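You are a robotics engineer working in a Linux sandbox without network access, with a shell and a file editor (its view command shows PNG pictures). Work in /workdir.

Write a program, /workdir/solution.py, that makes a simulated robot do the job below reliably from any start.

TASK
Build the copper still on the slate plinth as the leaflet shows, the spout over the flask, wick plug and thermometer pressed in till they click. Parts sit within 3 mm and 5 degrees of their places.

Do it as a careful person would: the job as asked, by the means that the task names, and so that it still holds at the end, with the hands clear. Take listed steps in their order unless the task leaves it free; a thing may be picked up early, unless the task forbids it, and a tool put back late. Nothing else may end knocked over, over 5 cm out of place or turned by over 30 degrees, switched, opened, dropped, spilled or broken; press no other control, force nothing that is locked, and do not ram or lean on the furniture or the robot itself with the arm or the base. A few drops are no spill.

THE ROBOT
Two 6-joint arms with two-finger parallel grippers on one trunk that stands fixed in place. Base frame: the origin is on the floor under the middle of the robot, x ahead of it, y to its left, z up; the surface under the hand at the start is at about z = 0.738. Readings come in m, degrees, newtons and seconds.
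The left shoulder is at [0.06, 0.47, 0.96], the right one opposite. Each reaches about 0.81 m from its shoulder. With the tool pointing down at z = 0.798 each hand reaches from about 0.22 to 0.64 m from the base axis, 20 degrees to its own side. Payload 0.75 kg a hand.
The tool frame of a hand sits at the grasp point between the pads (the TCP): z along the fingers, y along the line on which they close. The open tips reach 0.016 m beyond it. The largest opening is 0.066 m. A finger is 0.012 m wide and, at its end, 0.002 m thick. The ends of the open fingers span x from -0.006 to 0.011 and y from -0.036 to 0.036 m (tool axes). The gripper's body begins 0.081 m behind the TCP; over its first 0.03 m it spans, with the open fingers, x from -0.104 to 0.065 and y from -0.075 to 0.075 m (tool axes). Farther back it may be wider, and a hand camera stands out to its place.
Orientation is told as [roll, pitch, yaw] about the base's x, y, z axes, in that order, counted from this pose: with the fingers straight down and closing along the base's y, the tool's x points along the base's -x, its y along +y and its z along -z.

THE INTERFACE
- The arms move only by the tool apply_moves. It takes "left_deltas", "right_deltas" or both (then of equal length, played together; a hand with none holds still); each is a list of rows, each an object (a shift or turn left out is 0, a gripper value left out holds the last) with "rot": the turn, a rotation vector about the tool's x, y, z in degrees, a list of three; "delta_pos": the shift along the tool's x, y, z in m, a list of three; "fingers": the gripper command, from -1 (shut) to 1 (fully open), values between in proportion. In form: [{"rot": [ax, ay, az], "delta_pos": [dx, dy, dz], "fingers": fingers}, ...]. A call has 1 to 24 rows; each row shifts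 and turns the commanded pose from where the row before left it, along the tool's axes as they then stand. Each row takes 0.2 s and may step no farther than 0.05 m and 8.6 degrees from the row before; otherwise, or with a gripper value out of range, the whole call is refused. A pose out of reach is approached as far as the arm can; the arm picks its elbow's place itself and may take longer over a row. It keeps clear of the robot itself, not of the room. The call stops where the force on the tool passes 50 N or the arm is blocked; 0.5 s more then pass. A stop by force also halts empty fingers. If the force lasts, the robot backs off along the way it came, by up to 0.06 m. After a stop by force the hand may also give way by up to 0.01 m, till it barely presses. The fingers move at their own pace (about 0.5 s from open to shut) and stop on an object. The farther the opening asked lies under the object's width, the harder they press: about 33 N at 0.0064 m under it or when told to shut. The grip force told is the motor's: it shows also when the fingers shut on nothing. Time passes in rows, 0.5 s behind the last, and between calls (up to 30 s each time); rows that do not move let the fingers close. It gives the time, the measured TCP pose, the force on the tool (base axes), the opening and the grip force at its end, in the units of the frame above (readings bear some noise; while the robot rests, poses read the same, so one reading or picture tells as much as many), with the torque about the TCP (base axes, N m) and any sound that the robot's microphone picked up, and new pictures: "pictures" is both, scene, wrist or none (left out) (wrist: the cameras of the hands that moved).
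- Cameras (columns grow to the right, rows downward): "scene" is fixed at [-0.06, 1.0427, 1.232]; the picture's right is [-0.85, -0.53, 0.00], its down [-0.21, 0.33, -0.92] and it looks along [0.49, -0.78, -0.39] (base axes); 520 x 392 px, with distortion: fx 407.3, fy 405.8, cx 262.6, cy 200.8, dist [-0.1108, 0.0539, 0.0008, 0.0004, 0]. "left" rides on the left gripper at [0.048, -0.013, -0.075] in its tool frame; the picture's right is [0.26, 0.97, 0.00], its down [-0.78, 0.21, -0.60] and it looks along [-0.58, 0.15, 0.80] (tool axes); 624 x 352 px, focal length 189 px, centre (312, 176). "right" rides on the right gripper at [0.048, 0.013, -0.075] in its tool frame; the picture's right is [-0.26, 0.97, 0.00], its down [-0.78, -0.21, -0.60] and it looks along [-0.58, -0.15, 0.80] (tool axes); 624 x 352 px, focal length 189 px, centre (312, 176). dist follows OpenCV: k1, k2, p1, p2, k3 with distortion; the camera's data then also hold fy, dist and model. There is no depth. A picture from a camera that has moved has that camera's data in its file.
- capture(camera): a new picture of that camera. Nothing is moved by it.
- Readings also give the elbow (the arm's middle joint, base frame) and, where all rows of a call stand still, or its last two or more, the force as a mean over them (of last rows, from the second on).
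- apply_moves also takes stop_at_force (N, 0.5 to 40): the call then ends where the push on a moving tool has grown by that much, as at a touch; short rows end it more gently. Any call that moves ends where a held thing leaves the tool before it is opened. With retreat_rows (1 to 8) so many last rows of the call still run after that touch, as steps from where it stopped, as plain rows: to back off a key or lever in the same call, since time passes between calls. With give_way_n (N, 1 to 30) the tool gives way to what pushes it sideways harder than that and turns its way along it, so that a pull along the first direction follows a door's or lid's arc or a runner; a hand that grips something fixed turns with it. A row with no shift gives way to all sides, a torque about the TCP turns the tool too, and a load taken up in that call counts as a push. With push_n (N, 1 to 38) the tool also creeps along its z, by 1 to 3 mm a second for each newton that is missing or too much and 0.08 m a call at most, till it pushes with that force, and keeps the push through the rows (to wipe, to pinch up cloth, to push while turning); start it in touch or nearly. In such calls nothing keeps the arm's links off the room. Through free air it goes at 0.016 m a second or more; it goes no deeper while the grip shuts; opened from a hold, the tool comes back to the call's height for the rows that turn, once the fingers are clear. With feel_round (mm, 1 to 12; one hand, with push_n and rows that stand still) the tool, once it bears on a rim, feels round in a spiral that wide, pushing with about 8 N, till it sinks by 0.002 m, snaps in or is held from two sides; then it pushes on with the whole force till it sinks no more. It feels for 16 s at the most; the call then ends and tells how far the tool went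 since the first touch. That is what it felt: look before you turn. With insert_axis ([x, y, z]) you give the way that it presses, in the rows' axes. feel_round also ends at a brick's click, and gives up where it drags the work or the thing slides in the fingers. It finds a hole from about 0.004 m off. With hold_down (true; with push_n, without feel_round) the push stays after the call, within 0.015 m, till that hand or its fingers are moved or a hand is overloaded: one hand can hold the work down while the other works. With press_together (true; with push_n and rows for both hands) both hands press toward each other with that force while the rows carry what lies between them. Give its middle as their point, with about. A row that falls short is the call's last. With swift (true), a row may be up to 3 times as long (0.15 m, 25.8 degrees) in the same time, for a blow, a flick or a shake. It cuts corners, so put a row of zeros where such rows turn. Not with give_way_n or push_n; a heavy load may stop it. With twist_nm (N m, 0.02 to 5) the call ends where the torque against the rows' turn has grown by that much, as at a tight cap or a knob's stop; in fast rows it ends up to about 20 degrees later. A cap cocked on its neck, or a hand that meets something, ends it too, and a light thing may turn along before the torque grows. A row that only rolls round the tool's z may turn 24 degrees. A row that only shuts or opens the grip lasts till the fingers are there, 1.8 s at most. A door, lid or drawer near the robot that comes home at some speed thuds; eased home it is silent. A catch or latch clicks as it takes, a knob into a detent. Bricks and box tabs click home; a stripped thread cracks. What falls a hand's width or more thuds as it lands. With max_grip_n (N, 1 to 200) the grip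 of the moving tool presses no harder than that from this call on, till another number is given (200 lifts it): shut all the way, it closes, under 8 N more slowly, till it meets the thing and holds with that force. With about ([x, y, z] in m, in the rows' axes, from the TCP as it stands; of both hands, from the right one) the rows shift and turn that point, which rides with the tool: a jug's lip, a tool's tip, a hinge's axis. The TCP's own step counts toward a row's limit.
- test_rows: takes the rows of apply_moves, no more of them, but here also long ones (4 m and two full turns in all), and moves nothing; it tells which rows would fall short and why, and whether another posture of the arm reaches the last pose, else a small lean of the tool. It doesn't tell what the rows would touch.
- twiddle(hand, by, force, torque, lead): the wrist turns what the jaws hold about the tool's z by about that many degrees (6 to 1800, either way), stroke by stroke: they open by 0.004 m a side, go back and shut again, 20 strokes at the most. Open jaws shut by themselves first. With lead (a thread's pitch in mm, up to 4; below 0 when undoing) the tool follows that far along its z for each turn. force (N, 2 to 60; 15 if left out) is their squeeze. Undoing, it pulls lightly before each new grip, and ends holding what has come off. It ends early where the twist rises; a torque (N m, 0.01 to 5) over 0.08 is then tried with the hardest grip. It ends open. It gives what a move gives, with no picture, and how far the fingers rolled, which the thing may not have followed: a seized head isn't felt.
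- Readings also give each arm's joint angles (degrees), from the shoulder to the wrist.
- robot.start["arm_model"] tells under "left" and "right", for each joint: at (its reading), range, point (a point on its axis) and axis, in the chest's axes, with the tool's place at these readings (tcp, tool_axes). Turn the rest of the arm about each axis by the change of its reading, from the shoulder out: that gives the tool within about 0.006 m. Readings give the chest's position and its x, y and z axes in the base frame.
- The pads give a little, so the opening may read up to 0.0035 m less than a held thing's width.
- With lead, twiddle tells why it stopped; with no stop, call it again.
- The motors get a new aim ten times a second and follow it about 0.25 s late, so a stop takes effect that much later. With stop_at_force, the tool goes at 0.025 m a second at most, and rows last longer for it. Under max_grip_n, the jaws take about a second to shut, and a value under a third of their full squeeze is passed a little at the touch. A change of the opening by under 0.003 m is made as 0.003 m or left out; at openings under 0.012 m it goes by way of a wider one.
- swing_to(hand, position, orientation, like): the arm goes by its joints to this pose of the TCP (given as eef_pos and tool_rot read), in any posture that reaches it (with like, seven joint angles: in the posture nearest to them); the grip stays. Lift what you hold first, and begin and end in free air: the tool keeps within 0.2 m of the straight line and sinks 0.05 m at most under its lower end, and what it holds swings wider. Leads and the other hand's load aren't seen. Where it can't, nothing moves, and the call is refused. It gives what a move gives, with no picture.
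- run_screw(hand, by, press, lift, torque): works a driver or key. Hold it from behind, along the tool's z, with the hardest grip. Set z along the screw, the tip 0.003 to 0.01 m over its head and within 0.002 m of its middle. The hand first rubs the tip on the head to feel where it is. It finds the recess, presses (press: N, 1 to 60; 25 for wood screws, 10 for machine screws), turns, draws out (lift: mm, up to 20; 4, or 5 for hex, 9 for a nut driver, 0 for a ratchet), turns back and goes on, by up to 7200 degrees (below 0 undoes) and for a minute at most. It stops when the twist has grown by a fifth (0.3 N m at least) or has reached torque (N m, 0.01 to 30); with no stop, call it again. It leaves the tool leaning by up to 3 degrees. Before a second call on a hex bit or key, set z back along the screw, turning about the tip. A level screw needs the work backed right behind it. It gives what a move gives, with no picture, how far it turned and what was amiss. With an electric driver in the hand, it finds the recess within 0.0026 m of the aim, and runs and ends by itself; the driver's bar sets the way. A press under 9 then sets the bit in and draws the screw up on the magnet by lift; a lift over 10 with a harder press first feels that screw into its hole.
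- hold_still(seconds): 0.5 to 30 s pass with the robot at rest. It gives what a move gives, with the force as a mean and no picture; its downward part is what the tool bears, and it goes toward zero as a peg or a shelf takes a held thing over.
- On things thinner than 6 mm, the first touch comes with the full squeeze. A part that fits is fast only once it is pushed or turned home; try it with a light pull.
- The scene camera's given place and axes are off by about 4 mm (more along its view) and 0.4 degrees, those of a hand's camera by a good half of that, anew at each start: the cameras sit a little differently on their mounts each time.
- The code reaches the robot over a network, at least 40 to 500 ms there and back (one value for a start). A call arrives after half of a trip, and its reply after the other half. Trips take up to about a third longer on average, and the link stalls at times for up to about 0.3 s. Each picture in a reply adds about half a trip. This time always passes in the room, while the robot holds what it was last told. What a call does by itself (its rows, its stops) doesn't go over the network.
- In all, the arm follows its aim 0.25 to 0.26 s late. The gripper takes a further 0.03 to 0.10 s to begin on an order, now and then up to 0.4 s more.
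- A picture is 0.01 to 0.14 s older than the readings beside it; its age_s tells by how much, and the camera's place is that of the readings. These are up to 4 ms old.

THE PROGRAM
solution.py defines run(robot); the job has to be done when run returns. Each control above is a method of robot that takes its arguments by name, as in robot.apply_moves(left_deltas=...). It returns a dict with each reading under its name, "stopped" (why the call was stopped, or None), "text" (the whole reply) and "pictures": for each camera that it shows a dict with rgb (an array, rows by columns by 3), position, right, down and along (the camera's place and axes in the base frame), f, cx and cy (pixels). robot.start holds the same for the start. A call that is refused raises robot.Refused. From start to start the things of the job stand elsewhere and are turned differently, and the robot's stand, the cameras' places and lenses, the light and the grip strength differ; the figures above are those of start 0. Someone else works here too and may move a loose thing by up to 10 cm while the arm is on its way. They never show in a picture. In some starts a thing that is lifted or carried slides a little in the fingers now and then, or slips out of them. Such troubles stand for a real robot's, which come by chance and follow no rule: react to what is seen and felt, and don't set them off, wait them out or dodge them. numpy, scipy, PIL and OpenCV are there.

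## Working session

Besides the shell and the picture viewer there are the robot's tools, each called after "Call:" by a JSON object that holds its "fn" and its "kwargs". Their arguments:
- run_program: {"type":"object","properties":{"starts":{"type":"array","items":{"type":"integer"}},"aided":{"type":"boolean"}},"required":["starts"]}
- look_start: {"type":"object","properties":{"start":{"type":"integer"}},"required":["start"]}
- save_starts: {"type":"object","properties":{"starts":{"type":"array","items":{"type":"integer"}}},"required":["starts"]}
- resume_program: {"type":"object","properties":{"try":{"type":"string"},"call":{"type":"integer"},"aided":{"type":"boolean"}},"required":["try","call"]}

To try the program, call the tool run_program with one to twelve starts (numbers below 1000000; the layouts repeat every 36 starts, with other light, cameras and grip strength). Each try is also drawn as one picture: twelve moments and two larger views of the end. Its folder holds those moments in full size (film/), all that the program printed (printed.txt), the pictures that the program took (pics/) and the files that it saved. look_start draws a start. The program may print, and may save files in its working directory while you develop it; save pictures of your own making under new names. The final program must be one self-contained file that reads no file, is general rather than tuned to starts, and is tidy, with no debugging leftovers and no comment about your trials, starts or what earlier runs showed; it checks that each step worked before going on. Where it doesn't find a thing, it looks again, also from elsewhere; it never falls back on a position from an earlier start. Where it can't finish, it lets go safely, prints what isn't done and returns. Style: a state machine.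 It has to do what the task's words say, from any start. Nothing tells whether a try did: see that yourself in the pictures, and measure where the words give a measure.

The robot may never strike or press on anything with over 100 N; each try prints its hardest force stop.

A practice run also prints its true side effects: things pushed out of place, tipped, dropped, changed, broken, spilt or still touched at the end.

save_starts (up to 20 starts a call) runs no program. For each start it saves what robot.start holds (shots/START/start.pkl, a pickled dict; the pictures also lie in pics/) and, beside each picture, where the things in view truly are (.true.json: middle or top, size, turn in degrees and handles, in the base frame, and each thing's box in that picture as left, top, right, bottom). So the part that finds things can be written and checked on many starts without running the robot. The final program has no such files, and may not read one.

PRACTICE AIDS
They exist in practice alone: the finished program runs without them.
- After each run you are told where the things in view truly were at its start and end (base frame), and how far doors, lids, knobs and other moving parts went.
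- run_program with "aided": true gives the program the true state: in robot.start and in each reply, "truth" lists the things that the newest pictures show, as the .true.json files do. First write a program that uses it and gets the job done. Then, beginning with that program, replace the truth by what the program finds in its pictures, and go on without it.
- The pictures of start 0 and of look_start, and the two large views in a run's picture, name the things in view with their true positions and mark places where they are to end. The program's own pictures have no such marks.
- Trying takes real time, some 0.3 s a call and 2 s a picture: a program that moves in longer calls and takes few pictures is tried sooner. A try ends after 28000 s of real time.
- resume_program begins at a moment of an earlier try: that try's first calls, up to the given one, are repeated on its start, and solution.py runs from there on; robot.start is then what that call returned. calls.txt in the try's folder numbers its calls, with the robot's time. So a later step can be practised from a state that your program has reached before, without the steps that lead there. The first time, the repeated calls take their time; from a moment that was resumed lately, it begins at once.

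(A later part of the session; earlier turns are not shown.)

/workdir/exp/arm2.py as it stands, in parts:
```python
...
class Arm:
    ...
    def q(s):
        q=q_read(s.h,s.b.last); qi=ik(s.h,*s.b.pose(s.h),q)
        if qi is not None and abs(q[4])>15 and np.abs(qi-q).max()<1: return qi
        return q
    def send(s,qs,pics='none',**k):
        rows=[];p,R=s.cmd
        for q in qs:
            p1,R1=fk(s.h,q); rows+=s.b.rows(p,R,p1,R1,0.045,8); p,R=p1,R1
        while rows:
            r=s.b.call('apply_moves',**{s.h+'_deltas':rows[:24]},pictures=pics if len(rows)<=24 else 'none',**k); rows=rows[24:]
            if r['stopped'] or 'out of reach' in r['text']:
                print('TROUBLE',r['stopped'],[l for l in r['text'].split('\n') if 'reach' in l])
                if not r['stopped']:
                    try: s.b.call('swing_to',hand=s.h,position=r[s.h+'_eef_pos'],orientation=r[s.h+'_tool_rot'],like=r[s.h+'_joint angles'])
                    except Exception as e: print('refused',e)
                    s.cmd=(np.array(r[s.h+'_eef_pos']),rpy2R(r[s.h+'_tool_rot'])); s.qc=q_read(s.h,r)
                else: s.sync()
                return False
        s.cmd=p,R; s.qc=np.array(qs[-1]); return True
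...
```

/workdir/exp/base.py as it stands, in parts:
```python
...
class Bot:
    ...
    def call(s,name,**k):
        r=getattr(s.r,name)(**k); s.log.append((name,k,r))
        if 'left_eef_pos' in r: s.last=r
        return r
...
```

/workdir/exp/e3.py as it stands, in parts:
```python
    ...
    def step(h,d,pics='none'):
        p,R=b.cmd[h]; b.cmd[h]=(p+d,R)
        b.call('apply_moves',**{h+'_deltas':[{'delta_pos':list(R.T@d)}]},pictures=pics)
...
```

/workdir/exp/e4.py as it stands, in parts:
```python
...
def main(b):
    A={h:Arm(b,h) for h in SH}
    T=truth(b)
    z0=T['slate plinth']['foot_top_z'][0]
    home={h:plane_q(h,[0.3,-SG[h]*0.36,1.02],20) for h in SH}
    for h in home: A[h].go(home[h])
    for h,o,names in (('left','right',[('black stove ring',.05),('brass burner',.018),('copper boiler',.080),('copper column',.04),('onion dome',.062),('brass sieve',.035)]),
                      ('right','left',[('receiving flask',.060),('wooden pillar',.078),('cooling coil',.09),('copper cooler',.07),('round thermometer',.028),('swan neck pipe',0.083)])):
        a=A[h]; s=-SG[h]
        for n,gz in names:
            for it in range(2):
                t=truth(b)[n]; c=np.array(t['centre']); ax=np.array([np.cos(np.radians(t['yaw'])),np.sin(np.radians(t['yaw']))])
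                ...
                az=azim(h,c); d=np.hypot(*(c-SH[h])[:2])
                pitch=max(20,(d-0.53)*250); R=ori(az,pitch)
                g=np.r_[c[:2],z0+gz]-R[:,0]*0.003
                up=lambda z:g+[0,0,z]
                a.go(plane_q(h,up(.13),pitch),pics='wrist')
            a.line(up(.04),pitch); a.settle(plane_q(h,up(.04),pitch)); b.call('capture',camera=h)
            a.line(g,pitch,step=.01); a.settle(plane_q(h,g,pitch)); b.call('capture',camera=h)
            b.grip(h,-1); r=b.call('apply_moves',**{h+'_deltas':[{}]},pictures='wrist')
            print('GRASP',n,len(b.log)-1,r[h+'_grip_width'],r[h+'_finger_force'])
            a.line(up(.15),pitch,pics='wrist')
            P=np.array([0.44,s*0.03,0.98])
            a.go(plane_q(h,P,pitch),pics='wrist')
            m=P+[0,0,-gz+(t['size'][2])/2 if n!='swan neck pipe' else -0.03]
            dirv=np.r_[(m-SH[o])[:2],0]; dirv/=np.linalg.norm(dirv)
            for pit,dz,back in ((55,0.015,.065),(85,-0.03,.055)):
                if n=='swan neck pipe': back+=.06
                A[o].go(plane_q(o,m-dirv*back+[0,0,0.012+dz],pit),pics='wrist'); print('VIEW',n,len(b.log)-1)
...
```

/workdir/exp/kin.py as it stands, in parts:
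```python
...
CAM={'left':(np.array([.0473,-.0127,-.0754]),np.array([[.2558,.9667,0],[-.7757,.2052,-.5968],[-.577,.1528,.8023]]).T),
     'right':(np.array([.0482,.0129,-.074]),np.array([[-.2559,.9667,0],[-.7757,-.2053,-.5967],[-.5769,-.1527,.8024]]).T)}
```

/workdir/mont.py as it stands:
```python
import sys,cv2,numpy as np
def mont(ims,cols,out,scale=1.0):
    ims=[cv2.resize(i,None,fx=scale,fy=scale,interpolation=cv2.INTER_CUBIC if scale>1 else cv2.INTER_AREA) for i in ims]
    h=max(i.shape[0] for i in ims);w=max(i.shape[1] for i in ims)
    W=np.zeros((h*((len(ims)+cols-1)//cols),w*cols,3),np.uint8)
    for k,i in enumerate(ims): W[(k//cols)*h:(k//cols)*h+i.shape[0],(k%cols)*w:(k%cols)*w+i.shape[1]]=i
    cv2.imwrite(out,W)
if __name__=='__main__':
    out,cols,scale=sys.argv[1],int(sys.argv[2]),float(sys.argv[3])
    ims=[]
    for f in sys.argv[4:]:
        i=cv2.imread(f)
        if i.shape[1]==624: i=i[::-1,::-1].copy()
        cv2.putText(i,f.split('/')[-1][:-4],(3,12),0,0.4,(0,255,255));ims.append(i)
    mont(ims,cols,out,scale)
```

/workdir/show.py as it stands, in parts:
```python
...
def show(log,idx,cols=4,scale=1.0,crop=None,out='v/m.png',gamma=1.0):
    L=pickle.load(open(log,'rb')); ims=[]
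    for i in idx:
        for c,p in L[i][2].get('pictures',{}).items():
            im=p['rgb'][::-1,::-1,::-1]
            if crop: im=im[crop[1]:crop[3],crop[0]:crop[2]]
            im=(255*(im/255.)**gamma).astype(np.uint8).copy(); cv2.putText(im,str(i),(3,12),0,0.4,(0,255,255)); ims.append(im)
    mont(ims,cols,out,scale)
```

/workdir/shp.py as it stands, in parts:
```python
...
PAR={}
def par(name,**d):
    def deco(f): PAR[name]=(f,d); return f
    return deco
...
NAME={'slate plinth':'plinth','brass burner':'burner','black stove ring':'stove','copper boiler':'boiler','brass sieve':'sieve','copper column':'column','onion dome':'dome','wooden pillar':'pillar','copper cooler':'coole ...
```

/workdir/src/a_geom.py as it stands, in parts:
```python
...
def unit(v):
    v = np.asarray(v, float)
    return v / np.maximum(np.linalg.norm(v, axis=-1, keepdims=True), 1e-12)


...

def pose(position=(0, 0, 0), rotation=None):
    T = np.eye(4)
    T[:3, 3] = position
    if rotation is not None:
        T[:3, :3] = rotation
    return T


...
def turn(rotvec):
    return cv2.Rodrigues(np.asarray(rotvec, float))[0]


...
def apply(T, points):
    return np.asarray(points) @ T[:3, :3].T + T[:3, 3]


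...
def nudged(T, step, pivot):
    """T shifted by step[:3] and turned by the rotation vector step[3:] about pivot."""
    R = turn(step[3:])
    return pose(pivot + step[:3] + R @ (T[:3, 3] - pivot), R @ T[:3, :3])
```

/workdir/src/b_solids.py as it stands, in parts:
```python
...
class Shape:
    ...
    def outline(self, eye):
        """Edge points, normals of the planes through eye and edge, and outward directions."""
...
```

View /workdir/v/m.png

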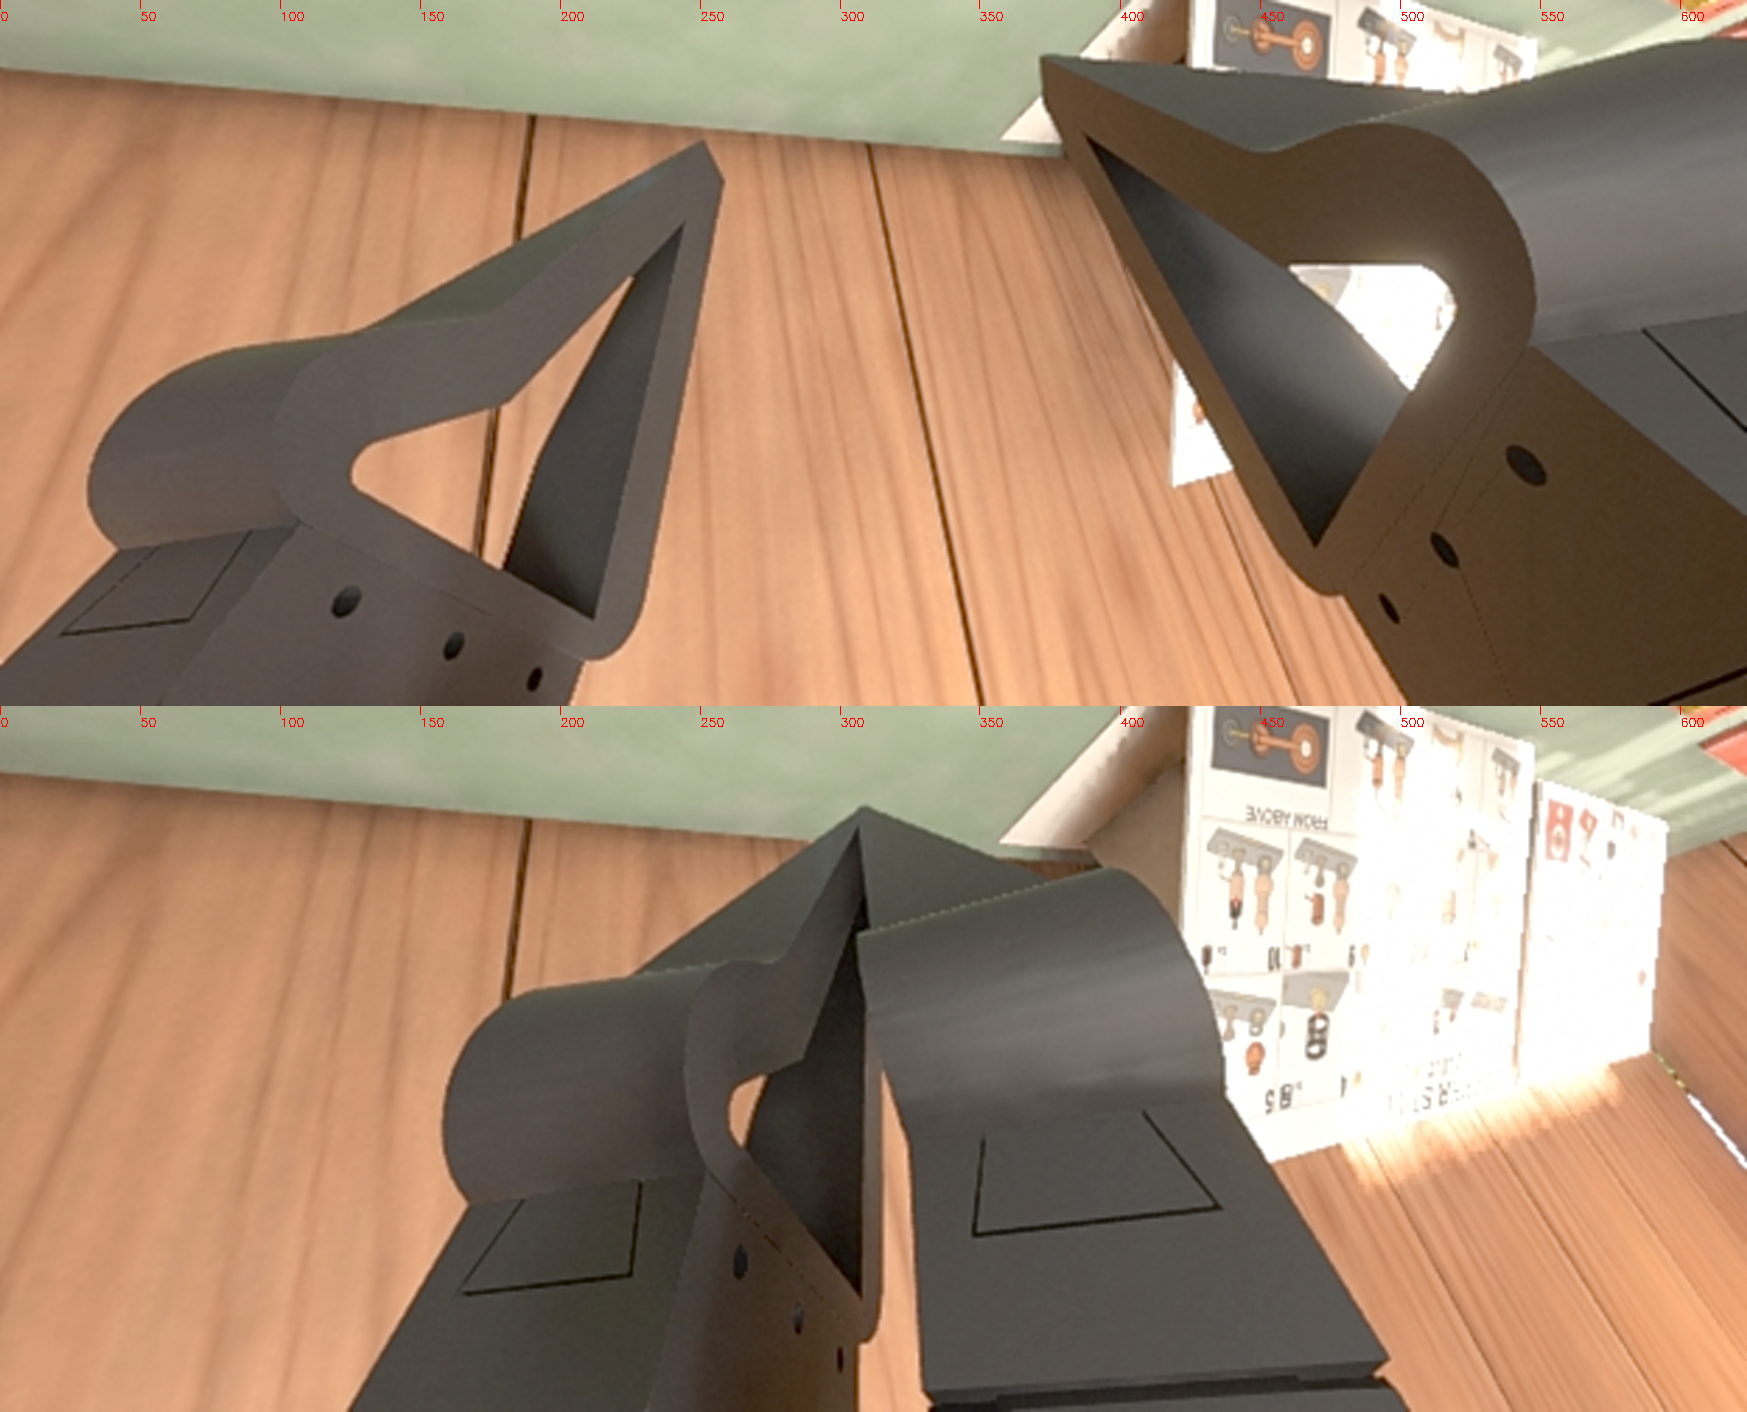

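```bash
cd /workdir; cat > t4.py <<'E'
exec(open('exp/base.py').read());exec(open('exp/kin.py').read())
from scipy.optimize import least_squares
np.set_printoptions(precision=1,suppress=True)
c,Rc=CAM['right']
pts={'tipnear':[(-1,66,705,141),(-1,0,862,807),(1,66,1043,57)],'tipfar':[(-1,66,724,181),(1,66,1043,97)],
'tri':[(-1,66,594,618),(-1,0,860,1297),(1,66,1315,545)],'apex':[(-1,66,685,222),(1,66,1086,133)],'kink':[(-1,66,510,401),(-1,0,805,1059)],'kinkout':[(-1,66,492,313),(-1,0,780,962),(1,66,1262,152)],
'basein':[(-1,66,298,523),(-1,0,706,1175),(1,66,1532,345),(1,0,910,1140)],'baseout':[(-1,66,118,549),(-1,0,469,1205),(1,0,1227,1100)],
'h1':[(-1,66,346,601),(-1,0,741,1262),(1,66,1526,465)],'h2':[(-1,66,453,646),(-1,0,798,1319),(1,66,1444,550)],'h3':[(-1,66,534,679),(-1,0,840,1360),(1,66,1389,608)],
'bulgeout':[(-1,66,88,490),(-1,0,443,1120)],'bulgein':[(-1,66,272,440),(-1,0,685,1065)],'bulgetopout':[(-1,66,225,349),(-1,0,540,989),(1,0,1110,868)],'bulgetopin':[(-1,66,355,333),(-1,0,735,963),(1,66,1375,124),(1,0,860,935)],
'farbase':[(-1,66,585,660),(-1,0,858,1342),(1,66,1345,595)],'farround':[(-1,66,643,590),(-1,0,880,1300),(1,66,1290,565)],'carriage':[(1,0,1388,1360),(-1,0,345,1412)]}
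def res(x):
    o=[]
    for k,(n,v) in enumerate(pts.items()):
        P=x[4+3*k:7+3*k]
        for s,w,X,Y in v:
            if w==0: Y-=706
            p=np.array([P[0],s*(P[1]+w/2),P[2]])*1e-3; q=(p-c-[0,x[0]*1e-3,0])@(Rot.from_rotvec(x[1:4],degrees=True).as_matrix()@Rc)
            o+=[188.9*q[0]/q[2]+312-X/2.8,188.9*q[1]/q[2]+176-100-Y/2.8]
    return np.r_[o,x[1:4]*3]
r=least_squares(res,np.r_[0,0,0,0,np.tile([0,5,-30.],len(pts))],loss='soft_l1')
print(r.x[:4],np.abs(r.fun).max())
for k,n in enumerate(pts): print(n,r.x[4+3*k:7+3*k])
E
python3 t4.py
```

```text
[-0.7 -0.  -0.  -0.1] 10.238938791401154
tipnear [ 6.7  0.6 20.2]
tipfar [-0.5 -0.8 17.4]
tri [-17.3   6.4 -52.1]
apex [1.3 1.6 0.4]
kink [  9.9   4.7 -40.9]
kinkout [ 17.2   5.7 -34.5]
basein [ 18.4   6.7 -56.2]
baseout [ 18.2  24.9 -56.2]
h1 [ 11.5   6.7 -59. ]
h2 [ -0.    6.6 -58.9]
h3 [-11.6   6.6 -58.9]
bulgeout [ 23.7  24.8 -53.2]
bulgein [ 24.5   6.3 -52.7]
bulgetopout [ 25.1  23.4 -41.8]
bulgetopin [ 25.8   5.3 -44.5]
farbase [-19.2   7.1 -55.6]
farround [-28.2   7.3 -49.2]
carriage [ 17.6  25.2 -67.6]
```

```bash
cd /workdir
cat > src/d_view.py <<'E'


# ---------------------------------------------------------------- pictures

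FINGER_BLADE = np.array([(-3, 0, 18.5), (7.5, 0, 18.5), (-3, 2, 18.5), (7.5, 2, 18.5), (17.3, 5.3, -34.5),
                         (17.3, 19, -34.5), (-24, 6.6, -53), (-24, 25, -53), (18, 6.6, -56), (18, 25, -56)]) * MM
FINGER_ROOT = np.array([(x, y, z) for y in (6, 25) for x, z in
                        ((18, -36), (25.8, -44), (25.5, -53), (18.3, -75), (-18.3, -75), (-18.3, -56))]) * MM


def finger_points(points, opening):
    """Points of one finger, put on both fingers in the tool frame."""
    return [(points + [0, opening / 2, 0]) * [1, side, 1] for side in (1, -1)]


def sample(image, u, v):
    return cv2.remap(image, u.astype(np.float32), v.astype(np.float32), cv2.INTER_LINEAR,
                     borderMode=cv2.BORDER_REPLICATE)


class View:
    """A hand camera's picture, with the camera's pose and the maps that models are matched with."""

    def __init__(self, picture, camera, mount, opening):
        self.rgb, self.camera = picture["rgb"], camera
        self.f, self.centre = picture["f"], np.array([picture["cx"], picture["cy"]]) - 0.5
        self.size = np.array(self.rgb.shape[1::-1])
        blind = np.zeros(self.rgb.shape[:2], np.uint8)
        for piece in (FINGER_BLADE, FINGER_ROOT):
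            for points in finger_points(piece, opening):
                uv = self.pixels(apply(inv(mount), points))
                cv2.fillConvexPoly(blind, cv2.convexHull(np.round(uv).astype(np.int32)), 1)
        self.fingers = blind > 0
        self.clear = cv2.distanceTransform(1 - blind, cv2.DIST_L2, 3)
        smooth = cv2.GaussianBlur(self.rgb.astype(np.float32), (0, 0), 0.7)
        self.smooth = smooth
        grey = smooth.mean(2)
        level = cv2.GaussianBlur(grey, (0, 0), 2.0) + 14.0
        r, g, b = cv2.split(smooth)
        soft = cv2.GaussianBlur(smooth, (0, 0), 1.5) + 14.0
        slopes = []
        for dx, dy in ((1, 0), (0, 1)):
            d = cv2.Sobel(smooth, cv2.CV_32F, dx, dy, scale=1 / 8)
            rel = d / soft
            slopes.append(cv2.merge([0.7 * d.mean(2) / level, 1.3 * (rel[..., 0] - rel[..., 1]),
                                     0.7 * (rel[..., 2] - rel[..., 1])]))
        self.gx, self.gy = slopes
        xx, yy, xy = (self.gx ** 2).sum(2), (self.gy ** 2).sum(2), (self.gx * self.gy).sum(2)
        power = xx + yy
        self.grain = max(0.006, 1.6 * math.sqrt(np.percentile(power[self.clear > 4], 40)))
        scale = 1.6 * cv2.GaussianBlur(power, (0, 0), 1.6) + (2 * self.grain) ** 2
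        self.ridges = cv2.merge([(xx - yy) / scale, 2 * xy / scale]) * (self.clear > 3)[..., None]
        self._blurred = {}

    def pixels(self, points):
        """Picture coordinates of points given in the camera's frame."""
        return points[..., :2] / np.maximum(points[..., 2:], 0.004) * self.f + self.centre

    def rays(self, uv):
        """Unit rays through pixels, in the base frame."""
        return unit(np.c_[(uv - self.centre) / self.f, np.ones(len(uv))]) @ self.camera[:3, :3].T

    def look_up(self, image, uv, outside=0):
        """Nearest-pixel values of a map at picture coordinates."""
        ij = np.round(uv).astype(np.int32)
        inside = ((ij >= 0) & (ij < self.size)).all(-1)
        values = image[ij[..., 1] * inside, ij[..., 0] * inside]
        values[~inside] = outside
        return values

    def blurred(self, sigma):
        if sigma not in self._blurred:
            self._blurred[sigma] = cv2.GaussianBlur(self.ridges, (0, 0), sigma) * math.hypot(1, sigma / 1.2)
        return self._blurred[sigma]


@dataclass
class Body:
    """A thing with a pose in the base frame."""
    name: str
    shape: Shape
    T: np.ndarray

    def at(self, T):
        return Body(self.name, self.shape, T)

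    @property
    def middle(self):
        return apply(self.T, self.shape.middle)

    def hit(self, eye, rays):
        return self.shape.hit(apply(inv(self.T), eye), rays @ self.T[:3, :3])


def hidden(eye, points, bodies):
    """Which points lie behind any of the bodies."""
    reach = np.linalg.norm(points - eye, axis=1)
    rays = (points - eye) / reach[:, None]
    out = np.zeros(len(points), bool)
    for body in bodies:
        out |= body.hit(eye, rays) < reach
    return out


class Edges:
    """The edges of a body that a view should show."""

    def __init__(self, view, body, others=(), cell=2.5, margin=4):
        eye, back = view.camera[:3, 3], inv(view.camera)
        points, across, out = body.shape.outline(apply(inv(body.T), eye))
        points, across, out = apply(body.T, points), across @ body.T[:3, :3].T, out @ body.T[:3, :3].T
        local = apply(back, points)
        uv = view.pixels(local)
        inside = (local[:, 2] > 0.015) & ((uv > 2) & (uv < view.size - 3)).all(1)
        k = np.flatnonzero(inside & (view.look_up(view.clear, uv) > margin))
        flat = (across @ view.camera[:3, :3])[:, :2]
        key = np.c_[uv[k] // cell, (local[k, 2] // 0.01), flat[k, 0] > 0] @ [1, 1e3, 1e6, 1e9]
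        k = k[np.unique(key, return_index=True)[1]]
        k = k[~hidden(eye, points[k] + 0.35 * MM * out[k], [body, *others])]
        self.points, self.across, self.uv, self.normal = points[k], across[k], uv[k], unit(flat[k])
        self.gain = view.f / (local[k, 2] * np.maximum(np.linalg.norm(flat[k], axis=1), 0.1))

    def __len__(self):
        return len(self.points)

    def doubled(self):
        n = self.normal
        return np.c_[n[:, 0] ** 2 - n[:, 1] ** 2, 2 * n[:, 0] * n[:, 1]]

    def strength(self, view, reach):
        """The picture's edge strength along each normal, in half pixels out to reach."""
        steps = np.arange(-reach, reach + 0.1, 0.5)
        n = self.normal
        u, v = (self.uv[:, k:k + 1] + n[:, k:k + 1] * steps for k in (0, 1))
        nx, ny = n[:, :1, None], n[:, 1:, None]
        gx = sum(sample(view.gx, u - s * n[:, 1:], v + s * n[:, :1]) for s in (-1, 0, 1)) / 3
        gy = sum(sample(view.gy, u - s * n[:, 1:], v + s * n[:, :1]) for s in (-1, 0, 1)) / 3
        along, aside = ((gx * nx + gy * ny) ** 2).sum(2), ((gy * nx - gx * ny) ** 2).sum(2)
        return steps, np.sqrt(np.maximum(along - 2 * aside, 0)) * (sample(view.clear, u, v) > 2.5)

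    def peaks(self, view, reach):
        """Offsets and weights of the strength's peaks along each normal."""
        steps, e = self.strength(view, reach)
        a, b, c = e[:, :-2], e[:, 1:-1], e[:, 2:]
        peak = (b > a) & (b >= c)
        offset = steps[1:-1] + 0.25 * (c - a) / np.maximum(2 * b - a - c, 1e-9) * peak
        weight = peak * b * b / (b * b + (2 * view.grain) ** 2) * (b / (e.max(1, keepdims=True) + 1e-9)) ** 0.5
        best = np.argsort(-weight, axis=1)[:, :4]
        return np.take_along_axis(offset, best, 1), np.take_along_axis(weight, best, 1)

    def support(self, view):
        """How well each edge point is borne out by the picture, 0 to 1."""
        if not len(self):
            return np.zeros(0)
        offset, weight = self.peaks(view, 3)
        return (weight * np.exp(-0.5 * (offset / 0.8) ** 2)).max(1)

    def jacobian(self, pivot):
        return self.gain[:, None] * np.c_[self.across, np.cross(self.points - pivot, self.across)]
E
cat > src/e_fit.py <<'E'


# ---------------------------------------------------------------- fitting models to pictures

def information(shift, lean, spin=None, axis=UP, height=None):
    """Inverse covariance of a pose: shift (m) across and height along the axis, lean and spin (degrees)."""
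    along = np.outer(axis, axis)
    across = np.eye(3) - along
    W = np.zeros((6, 6))
    W[:3, :3] = across / shift ** 2 + along / (height or shift) ** 2
    W[3:, 3:] = across / math.radians(lean) ** 2 + along / math.radians(spin or lean) ** 2
    return W


class Group:
    """Bodies that move as one in a fit, held to where they started by a prior."""

    def __init__(self, bodies, prior, pivot=None):
        self.start, self.prior = list(bodies), prior
        self.pivot = self.start[0].middle if pivot is None else pivot
        self.step = np.zeros(6)

    @property
    def bodies(self):
        return [b.at(nudged(b.T, self.step, self.pivot)) for b in self.start]


def fit(view, groups, others=(), reaches=(6, 4, 3, 2.5), common=None):
    """Moves the groups till their edges lie on the picture's; gives the steps' covariance.

    common is a Group whose step is shared by all groups (an error of the camera's pose)."""
    movers = groups + ([common] if common else [])
    count = len(movers)
    H = np.eye(6 * count)
    for reach in reaches:
        placed = [(i, b.at(nudged(b.T, common.step, common.pivot)) if common else b)
                  for i, g in enumerate(groups) for b in g.bodies]
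        rows, offsets, weights = [], [], []
        for i, body in placed:
            edges = Edges(view, body, [b for _, b in placed if b is not body] + list(others))
            if len(edges):
                J = np.zeros((len(edges), 6 * count))
                J[:, 6 * i:6 * i + 6] = edges.jacobian(groups[i].pivot + groups[i].step[:3])
                if common:
                    J[:, -6:] = edges.jacobian(common.pivot + common.step[:3])
                offset, weight = edges.peaks(view, reach)
                rows.append(J), offsets.append(offset), weights.append(weight)
        P = np.zeros((6 * count, 6 * count))
        for i, g in enumerate(movers):
            P[6 * i:6 * i + 6, 6 * i:6 * i + 6] = g.prior
        if not rows:
            return np.linalg.inv(P)
        J, offsets, weights = np.vstack(rows), np.vstack(offsets), np.vstack(weights)
        x0, dx = np.concatenate([g.step for g in movers]), np.zeros(6 * count)
        for sigma in np.geomspace(0.55 * reach, 0.22 * reach, 6):
            miss = offsets - (J @ dx)[:, None]
            w = weights * np.exp(-0.5 * (miss / sigma) ** 2)
            w /= w.sum(1, keepdims=True) + 0.15
            w /= 3.0 * max(sigma, 0.7) ** 2
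            H = J.T @ (J * w.sum(1)[:, None]) + P
            dx = np.linalg.solve(H, J.T @ (w * offsets).sum(1) - P @ x0)
        for i, g in enumerate(movers):
            d = dx[6 * i:6 * i + 6]
            g.step = np.r_[g.step[:3] + d[:3], cv2.Rodrigues(turn(d[3:]) @ turn(g.step[3:]))[0].ravel()]
    return np.linalg.inv(H)


def scan(view, edge_sets, steps, pivot, sigma):
    """Scores many small rigid steps (rows of six) by the edge ridges under the moved edge points."""
    points = np.vstack([e.points for e in edge_sets])
    doubled = np.vstack([e.doubled() for e in edge_sets]).astype(np.float32)
    stride = 1 + len(points) // 350
    points, doubled = points[::stride], doubled[::stride]
    back = inv(view.camera)
    R = back[:3, :3] @ Rotation.from_rotvec(steps[:, 3:]).as_matrix()
    local = (points - pivot) @ R.transpose(0, 2, 1) + apply(back, pivot + steps[:, :3])[:, None]
    uv = view.pixels(local.astype(np.float32))
    ridges = sample(view.blurred(sigma), uv[..., 0], uv[..., 1])
    inside = ((uv > 0) & (uv < view.size - 1)).all(-1)
    return ((ridges * doubled).sum(2) * inside).mean(1)
E
cat > lab.py <<'E'
import pickle,json,glob,time,sys
for f in sorted(glob.glob('/workdir/src/[abde]_*.py')): exec(open(f).read())
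exec(open('/workdir/shp.py').read())
from mont import mont
np.set_printoptions(precision=2,suppress=True,linewidth=170)
import os
if os.path.exists('/workdir/par.json'):
    for n,d in json.load(open('/workdir/par.json')).items():
        if n in PAR: PAR[n][1].update({k:v for k,v in d.items() if k in PAR[n][1]})
SHAPES={n:f(**d) for n,(f,d) in PAR.items()}
def tool(r,h): return pose(r[h+'_eef_pos'],Rotation.from_euler('xyz',r[h+'_tool_rot'],degrees=True).as_matrix()@np.diag([-1.,1,-1]))
MOUNT={'left':pose([.0473,-.0127,-.0754],Rotation.from_matrix(np.array([[.2558,.9667,0],[-.7757,.2052,-.5968],[-.577,.1528,.8023]]).T).as_matrix()),
     'right':pose([.0482,.0129,-.074],Rotation.from_matrix(np.array([[-.2559,.9667,0],[-.7757,-.2053,-.5967],[-.5769,-.1527,.8024]]).T).as_matrix())}
def views(L):
    last=None
    for i,(n,k,r) in enumerate(L):
        if 'left_eef_pos' in r: last=r
        for h,p in r.get('pictures',{}).items():
            if h!='scene': yield i,h,r,last
def mkview(h,r,last):
    p=r['pictures'][h]; C=pose(p['position'],Rotation.from_matrix(np.c_[p['right'],p['down'],p['along']]).as_matrix())
    return View(p,C,MOUNT[h],last[h+'_grip_width'])
def tbody(t):
    n=NAME.get(t['name']); 
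    if n not in SHAPES or t['tilt']>2: return None
    c=np.array(t['centre']); R=rot(2,t['yaw']); c[2]=t['foot_top_z'][0]
    if n=='cooler': c-=R[:,0]*0.0225
    if n=='pipe': c-=R[:,0]*0.0595
    return Body(n,SHAPES[n],pose(c,R))
def draw(v,bodies,k=3,box=None,gamma=.75,flip=True,label=''):
    im=cv2.resize((255*(v.rgb[:,:,::-1]/255.)**gamma).astype(np.uint8),None,fx=k,fy=k,interpolation=cv2.INTER_CUBIC); al=[]
    for b in bodies:
        e=Edges(v,b,[o for o in bodies if o is not b]); s=e.support(v); al.append(e.uv)
        for (x,y),q in zip((e.uv+.5)*k-.5,s): cv2.circle(im,(int(round(x)),int(round(y))),1 if k>2 else 0,(255,255,0) if q>.4 else (255,0,255),-1)
    if box=='auto' and len(al[0]):
        c=(al[0].min(0)+al[0].max(0))/2; r=(al[0].max(0)-al[0].min(0)).max()/2*1.15+4
        im=cv2.getRectSubPix(im,(int(2*r*k),int(2*r*k)),tuple((c+.5)*k)); im=cv2.resize(im,(480,480),interpolation=cv2.INTER_LINEAR)
    if flip: im=im[::-1,::-1].copy()
    cv2.putText(im,label,(3,14),0,.5,(0,255,255))
    return im
def locate_cam(v,bodies,tcp,sh=.012,lean=4):
    rng=np.random.default_rng(0)
    common=Group(bodies,information(sh*1.5,lean*1.5),tcp)
    def moved(st): return [b.at(nudged(b.T,st,tcp)) for b in bodies]
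    E=[Edges(v,b,[o for o in bodies if o is not b],cell=4) for b in bodies]
    if sum(map(len,E))<30: return None
    sd=np.r_[[sh]*3,[np.radians(lean)]*3]
    S=rng.normal(size=(6000,6))*sd
    for sg,f in ((5,.3),(3,.15),(2,.07),(1.2,.03)):
        sc=scan(v,E,S,tcp,sg); top=S[np.argsort(-sc)[:60]]
        S=np.repeat(top,40,0); S[1::2]+=rng.normal(size=S[1::2].shape)*sd*f; S[2::4]+=rng.normal(size=S[2::4].shape)*sd*f*.5
    best=None
    for st in top[[0,8,20,45]]:
        common.step=st.copy()
        gs=[Group([b],information(.0007,.05,.5 if b.name in('plinth','cooler','stove') else .01,height=.0002)) for b in bodies]
        C=fit(v,gs,common=common)
        bs=[b.at(nudged(b.T,common.step,tcp)) for g in gs for b in g.bodies]
        sup=np.concatenate([Edges(v,b,[o for o in bs if o is not b]).support(v) for b in bs])
        if len(sup) and (best is None or sup.sum()>best[0]): best=(sup.sum(),len(sup),common.step.copy(),bs,np.sqrt(np.diag(C))[-6:])
    return best
E
cat > t5.py <<'E'
from lab import *
L=pickle.load(open('runs/005_start4/log.pkl','rb')); ims=[]
for i,h,r,last in views(L):
    if i not in (14,18,20,24,27,45): continue
    v=mkview(h,r,last); B=[b for b in map(tbody,L[0][2]['truth']) if b]
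    t=time.time(); s,n,st,bs,sd=locate_cam(v,B,tool(last,h)[:3,3])
    print(i,h,int(s),n,st[:3]*1e3,np.degrees(st[3:]),v.grain,time.time()-t)
    ims.append(draw(v,bs,k=2,label=str(i)))
mont(ims,2,'v/m.png',.8)
E
python3 t5.py
```

```text
14 left 917 1503 [-0.5  -1.29 -3.68] [ 1.12 -3.44  0.73] 0.01221405513866174 0.9210374355316162
18 left 935 1665 [ 0.41 -1.76 -5.64] [ 0.06 -3.09  0.64] 0.01258578147412607 0.7984018325805664
20 left 676 1140 [ 3.07 -3.29 -4.47] [-0.57 -2.4   1.43] 0.013960839744571447 0.6874649524688721
24 right 880 1534 [-0.54 -1.42  0.26] [ 0.76  1.2  -4.92] 0.01966542883859563 0.8717091083526611
27 right 717 1232 [-1.99 -5.03  1.05] [ 0.96  1.1  -5.3 ] 0.021782808516252805 0.7296862602233887
45 right 746 1344 [-4.65 -3.33  0.26] [ 1.67  1.29 -4.7 ] 0.020474908863116315 0.7414708137512207
```

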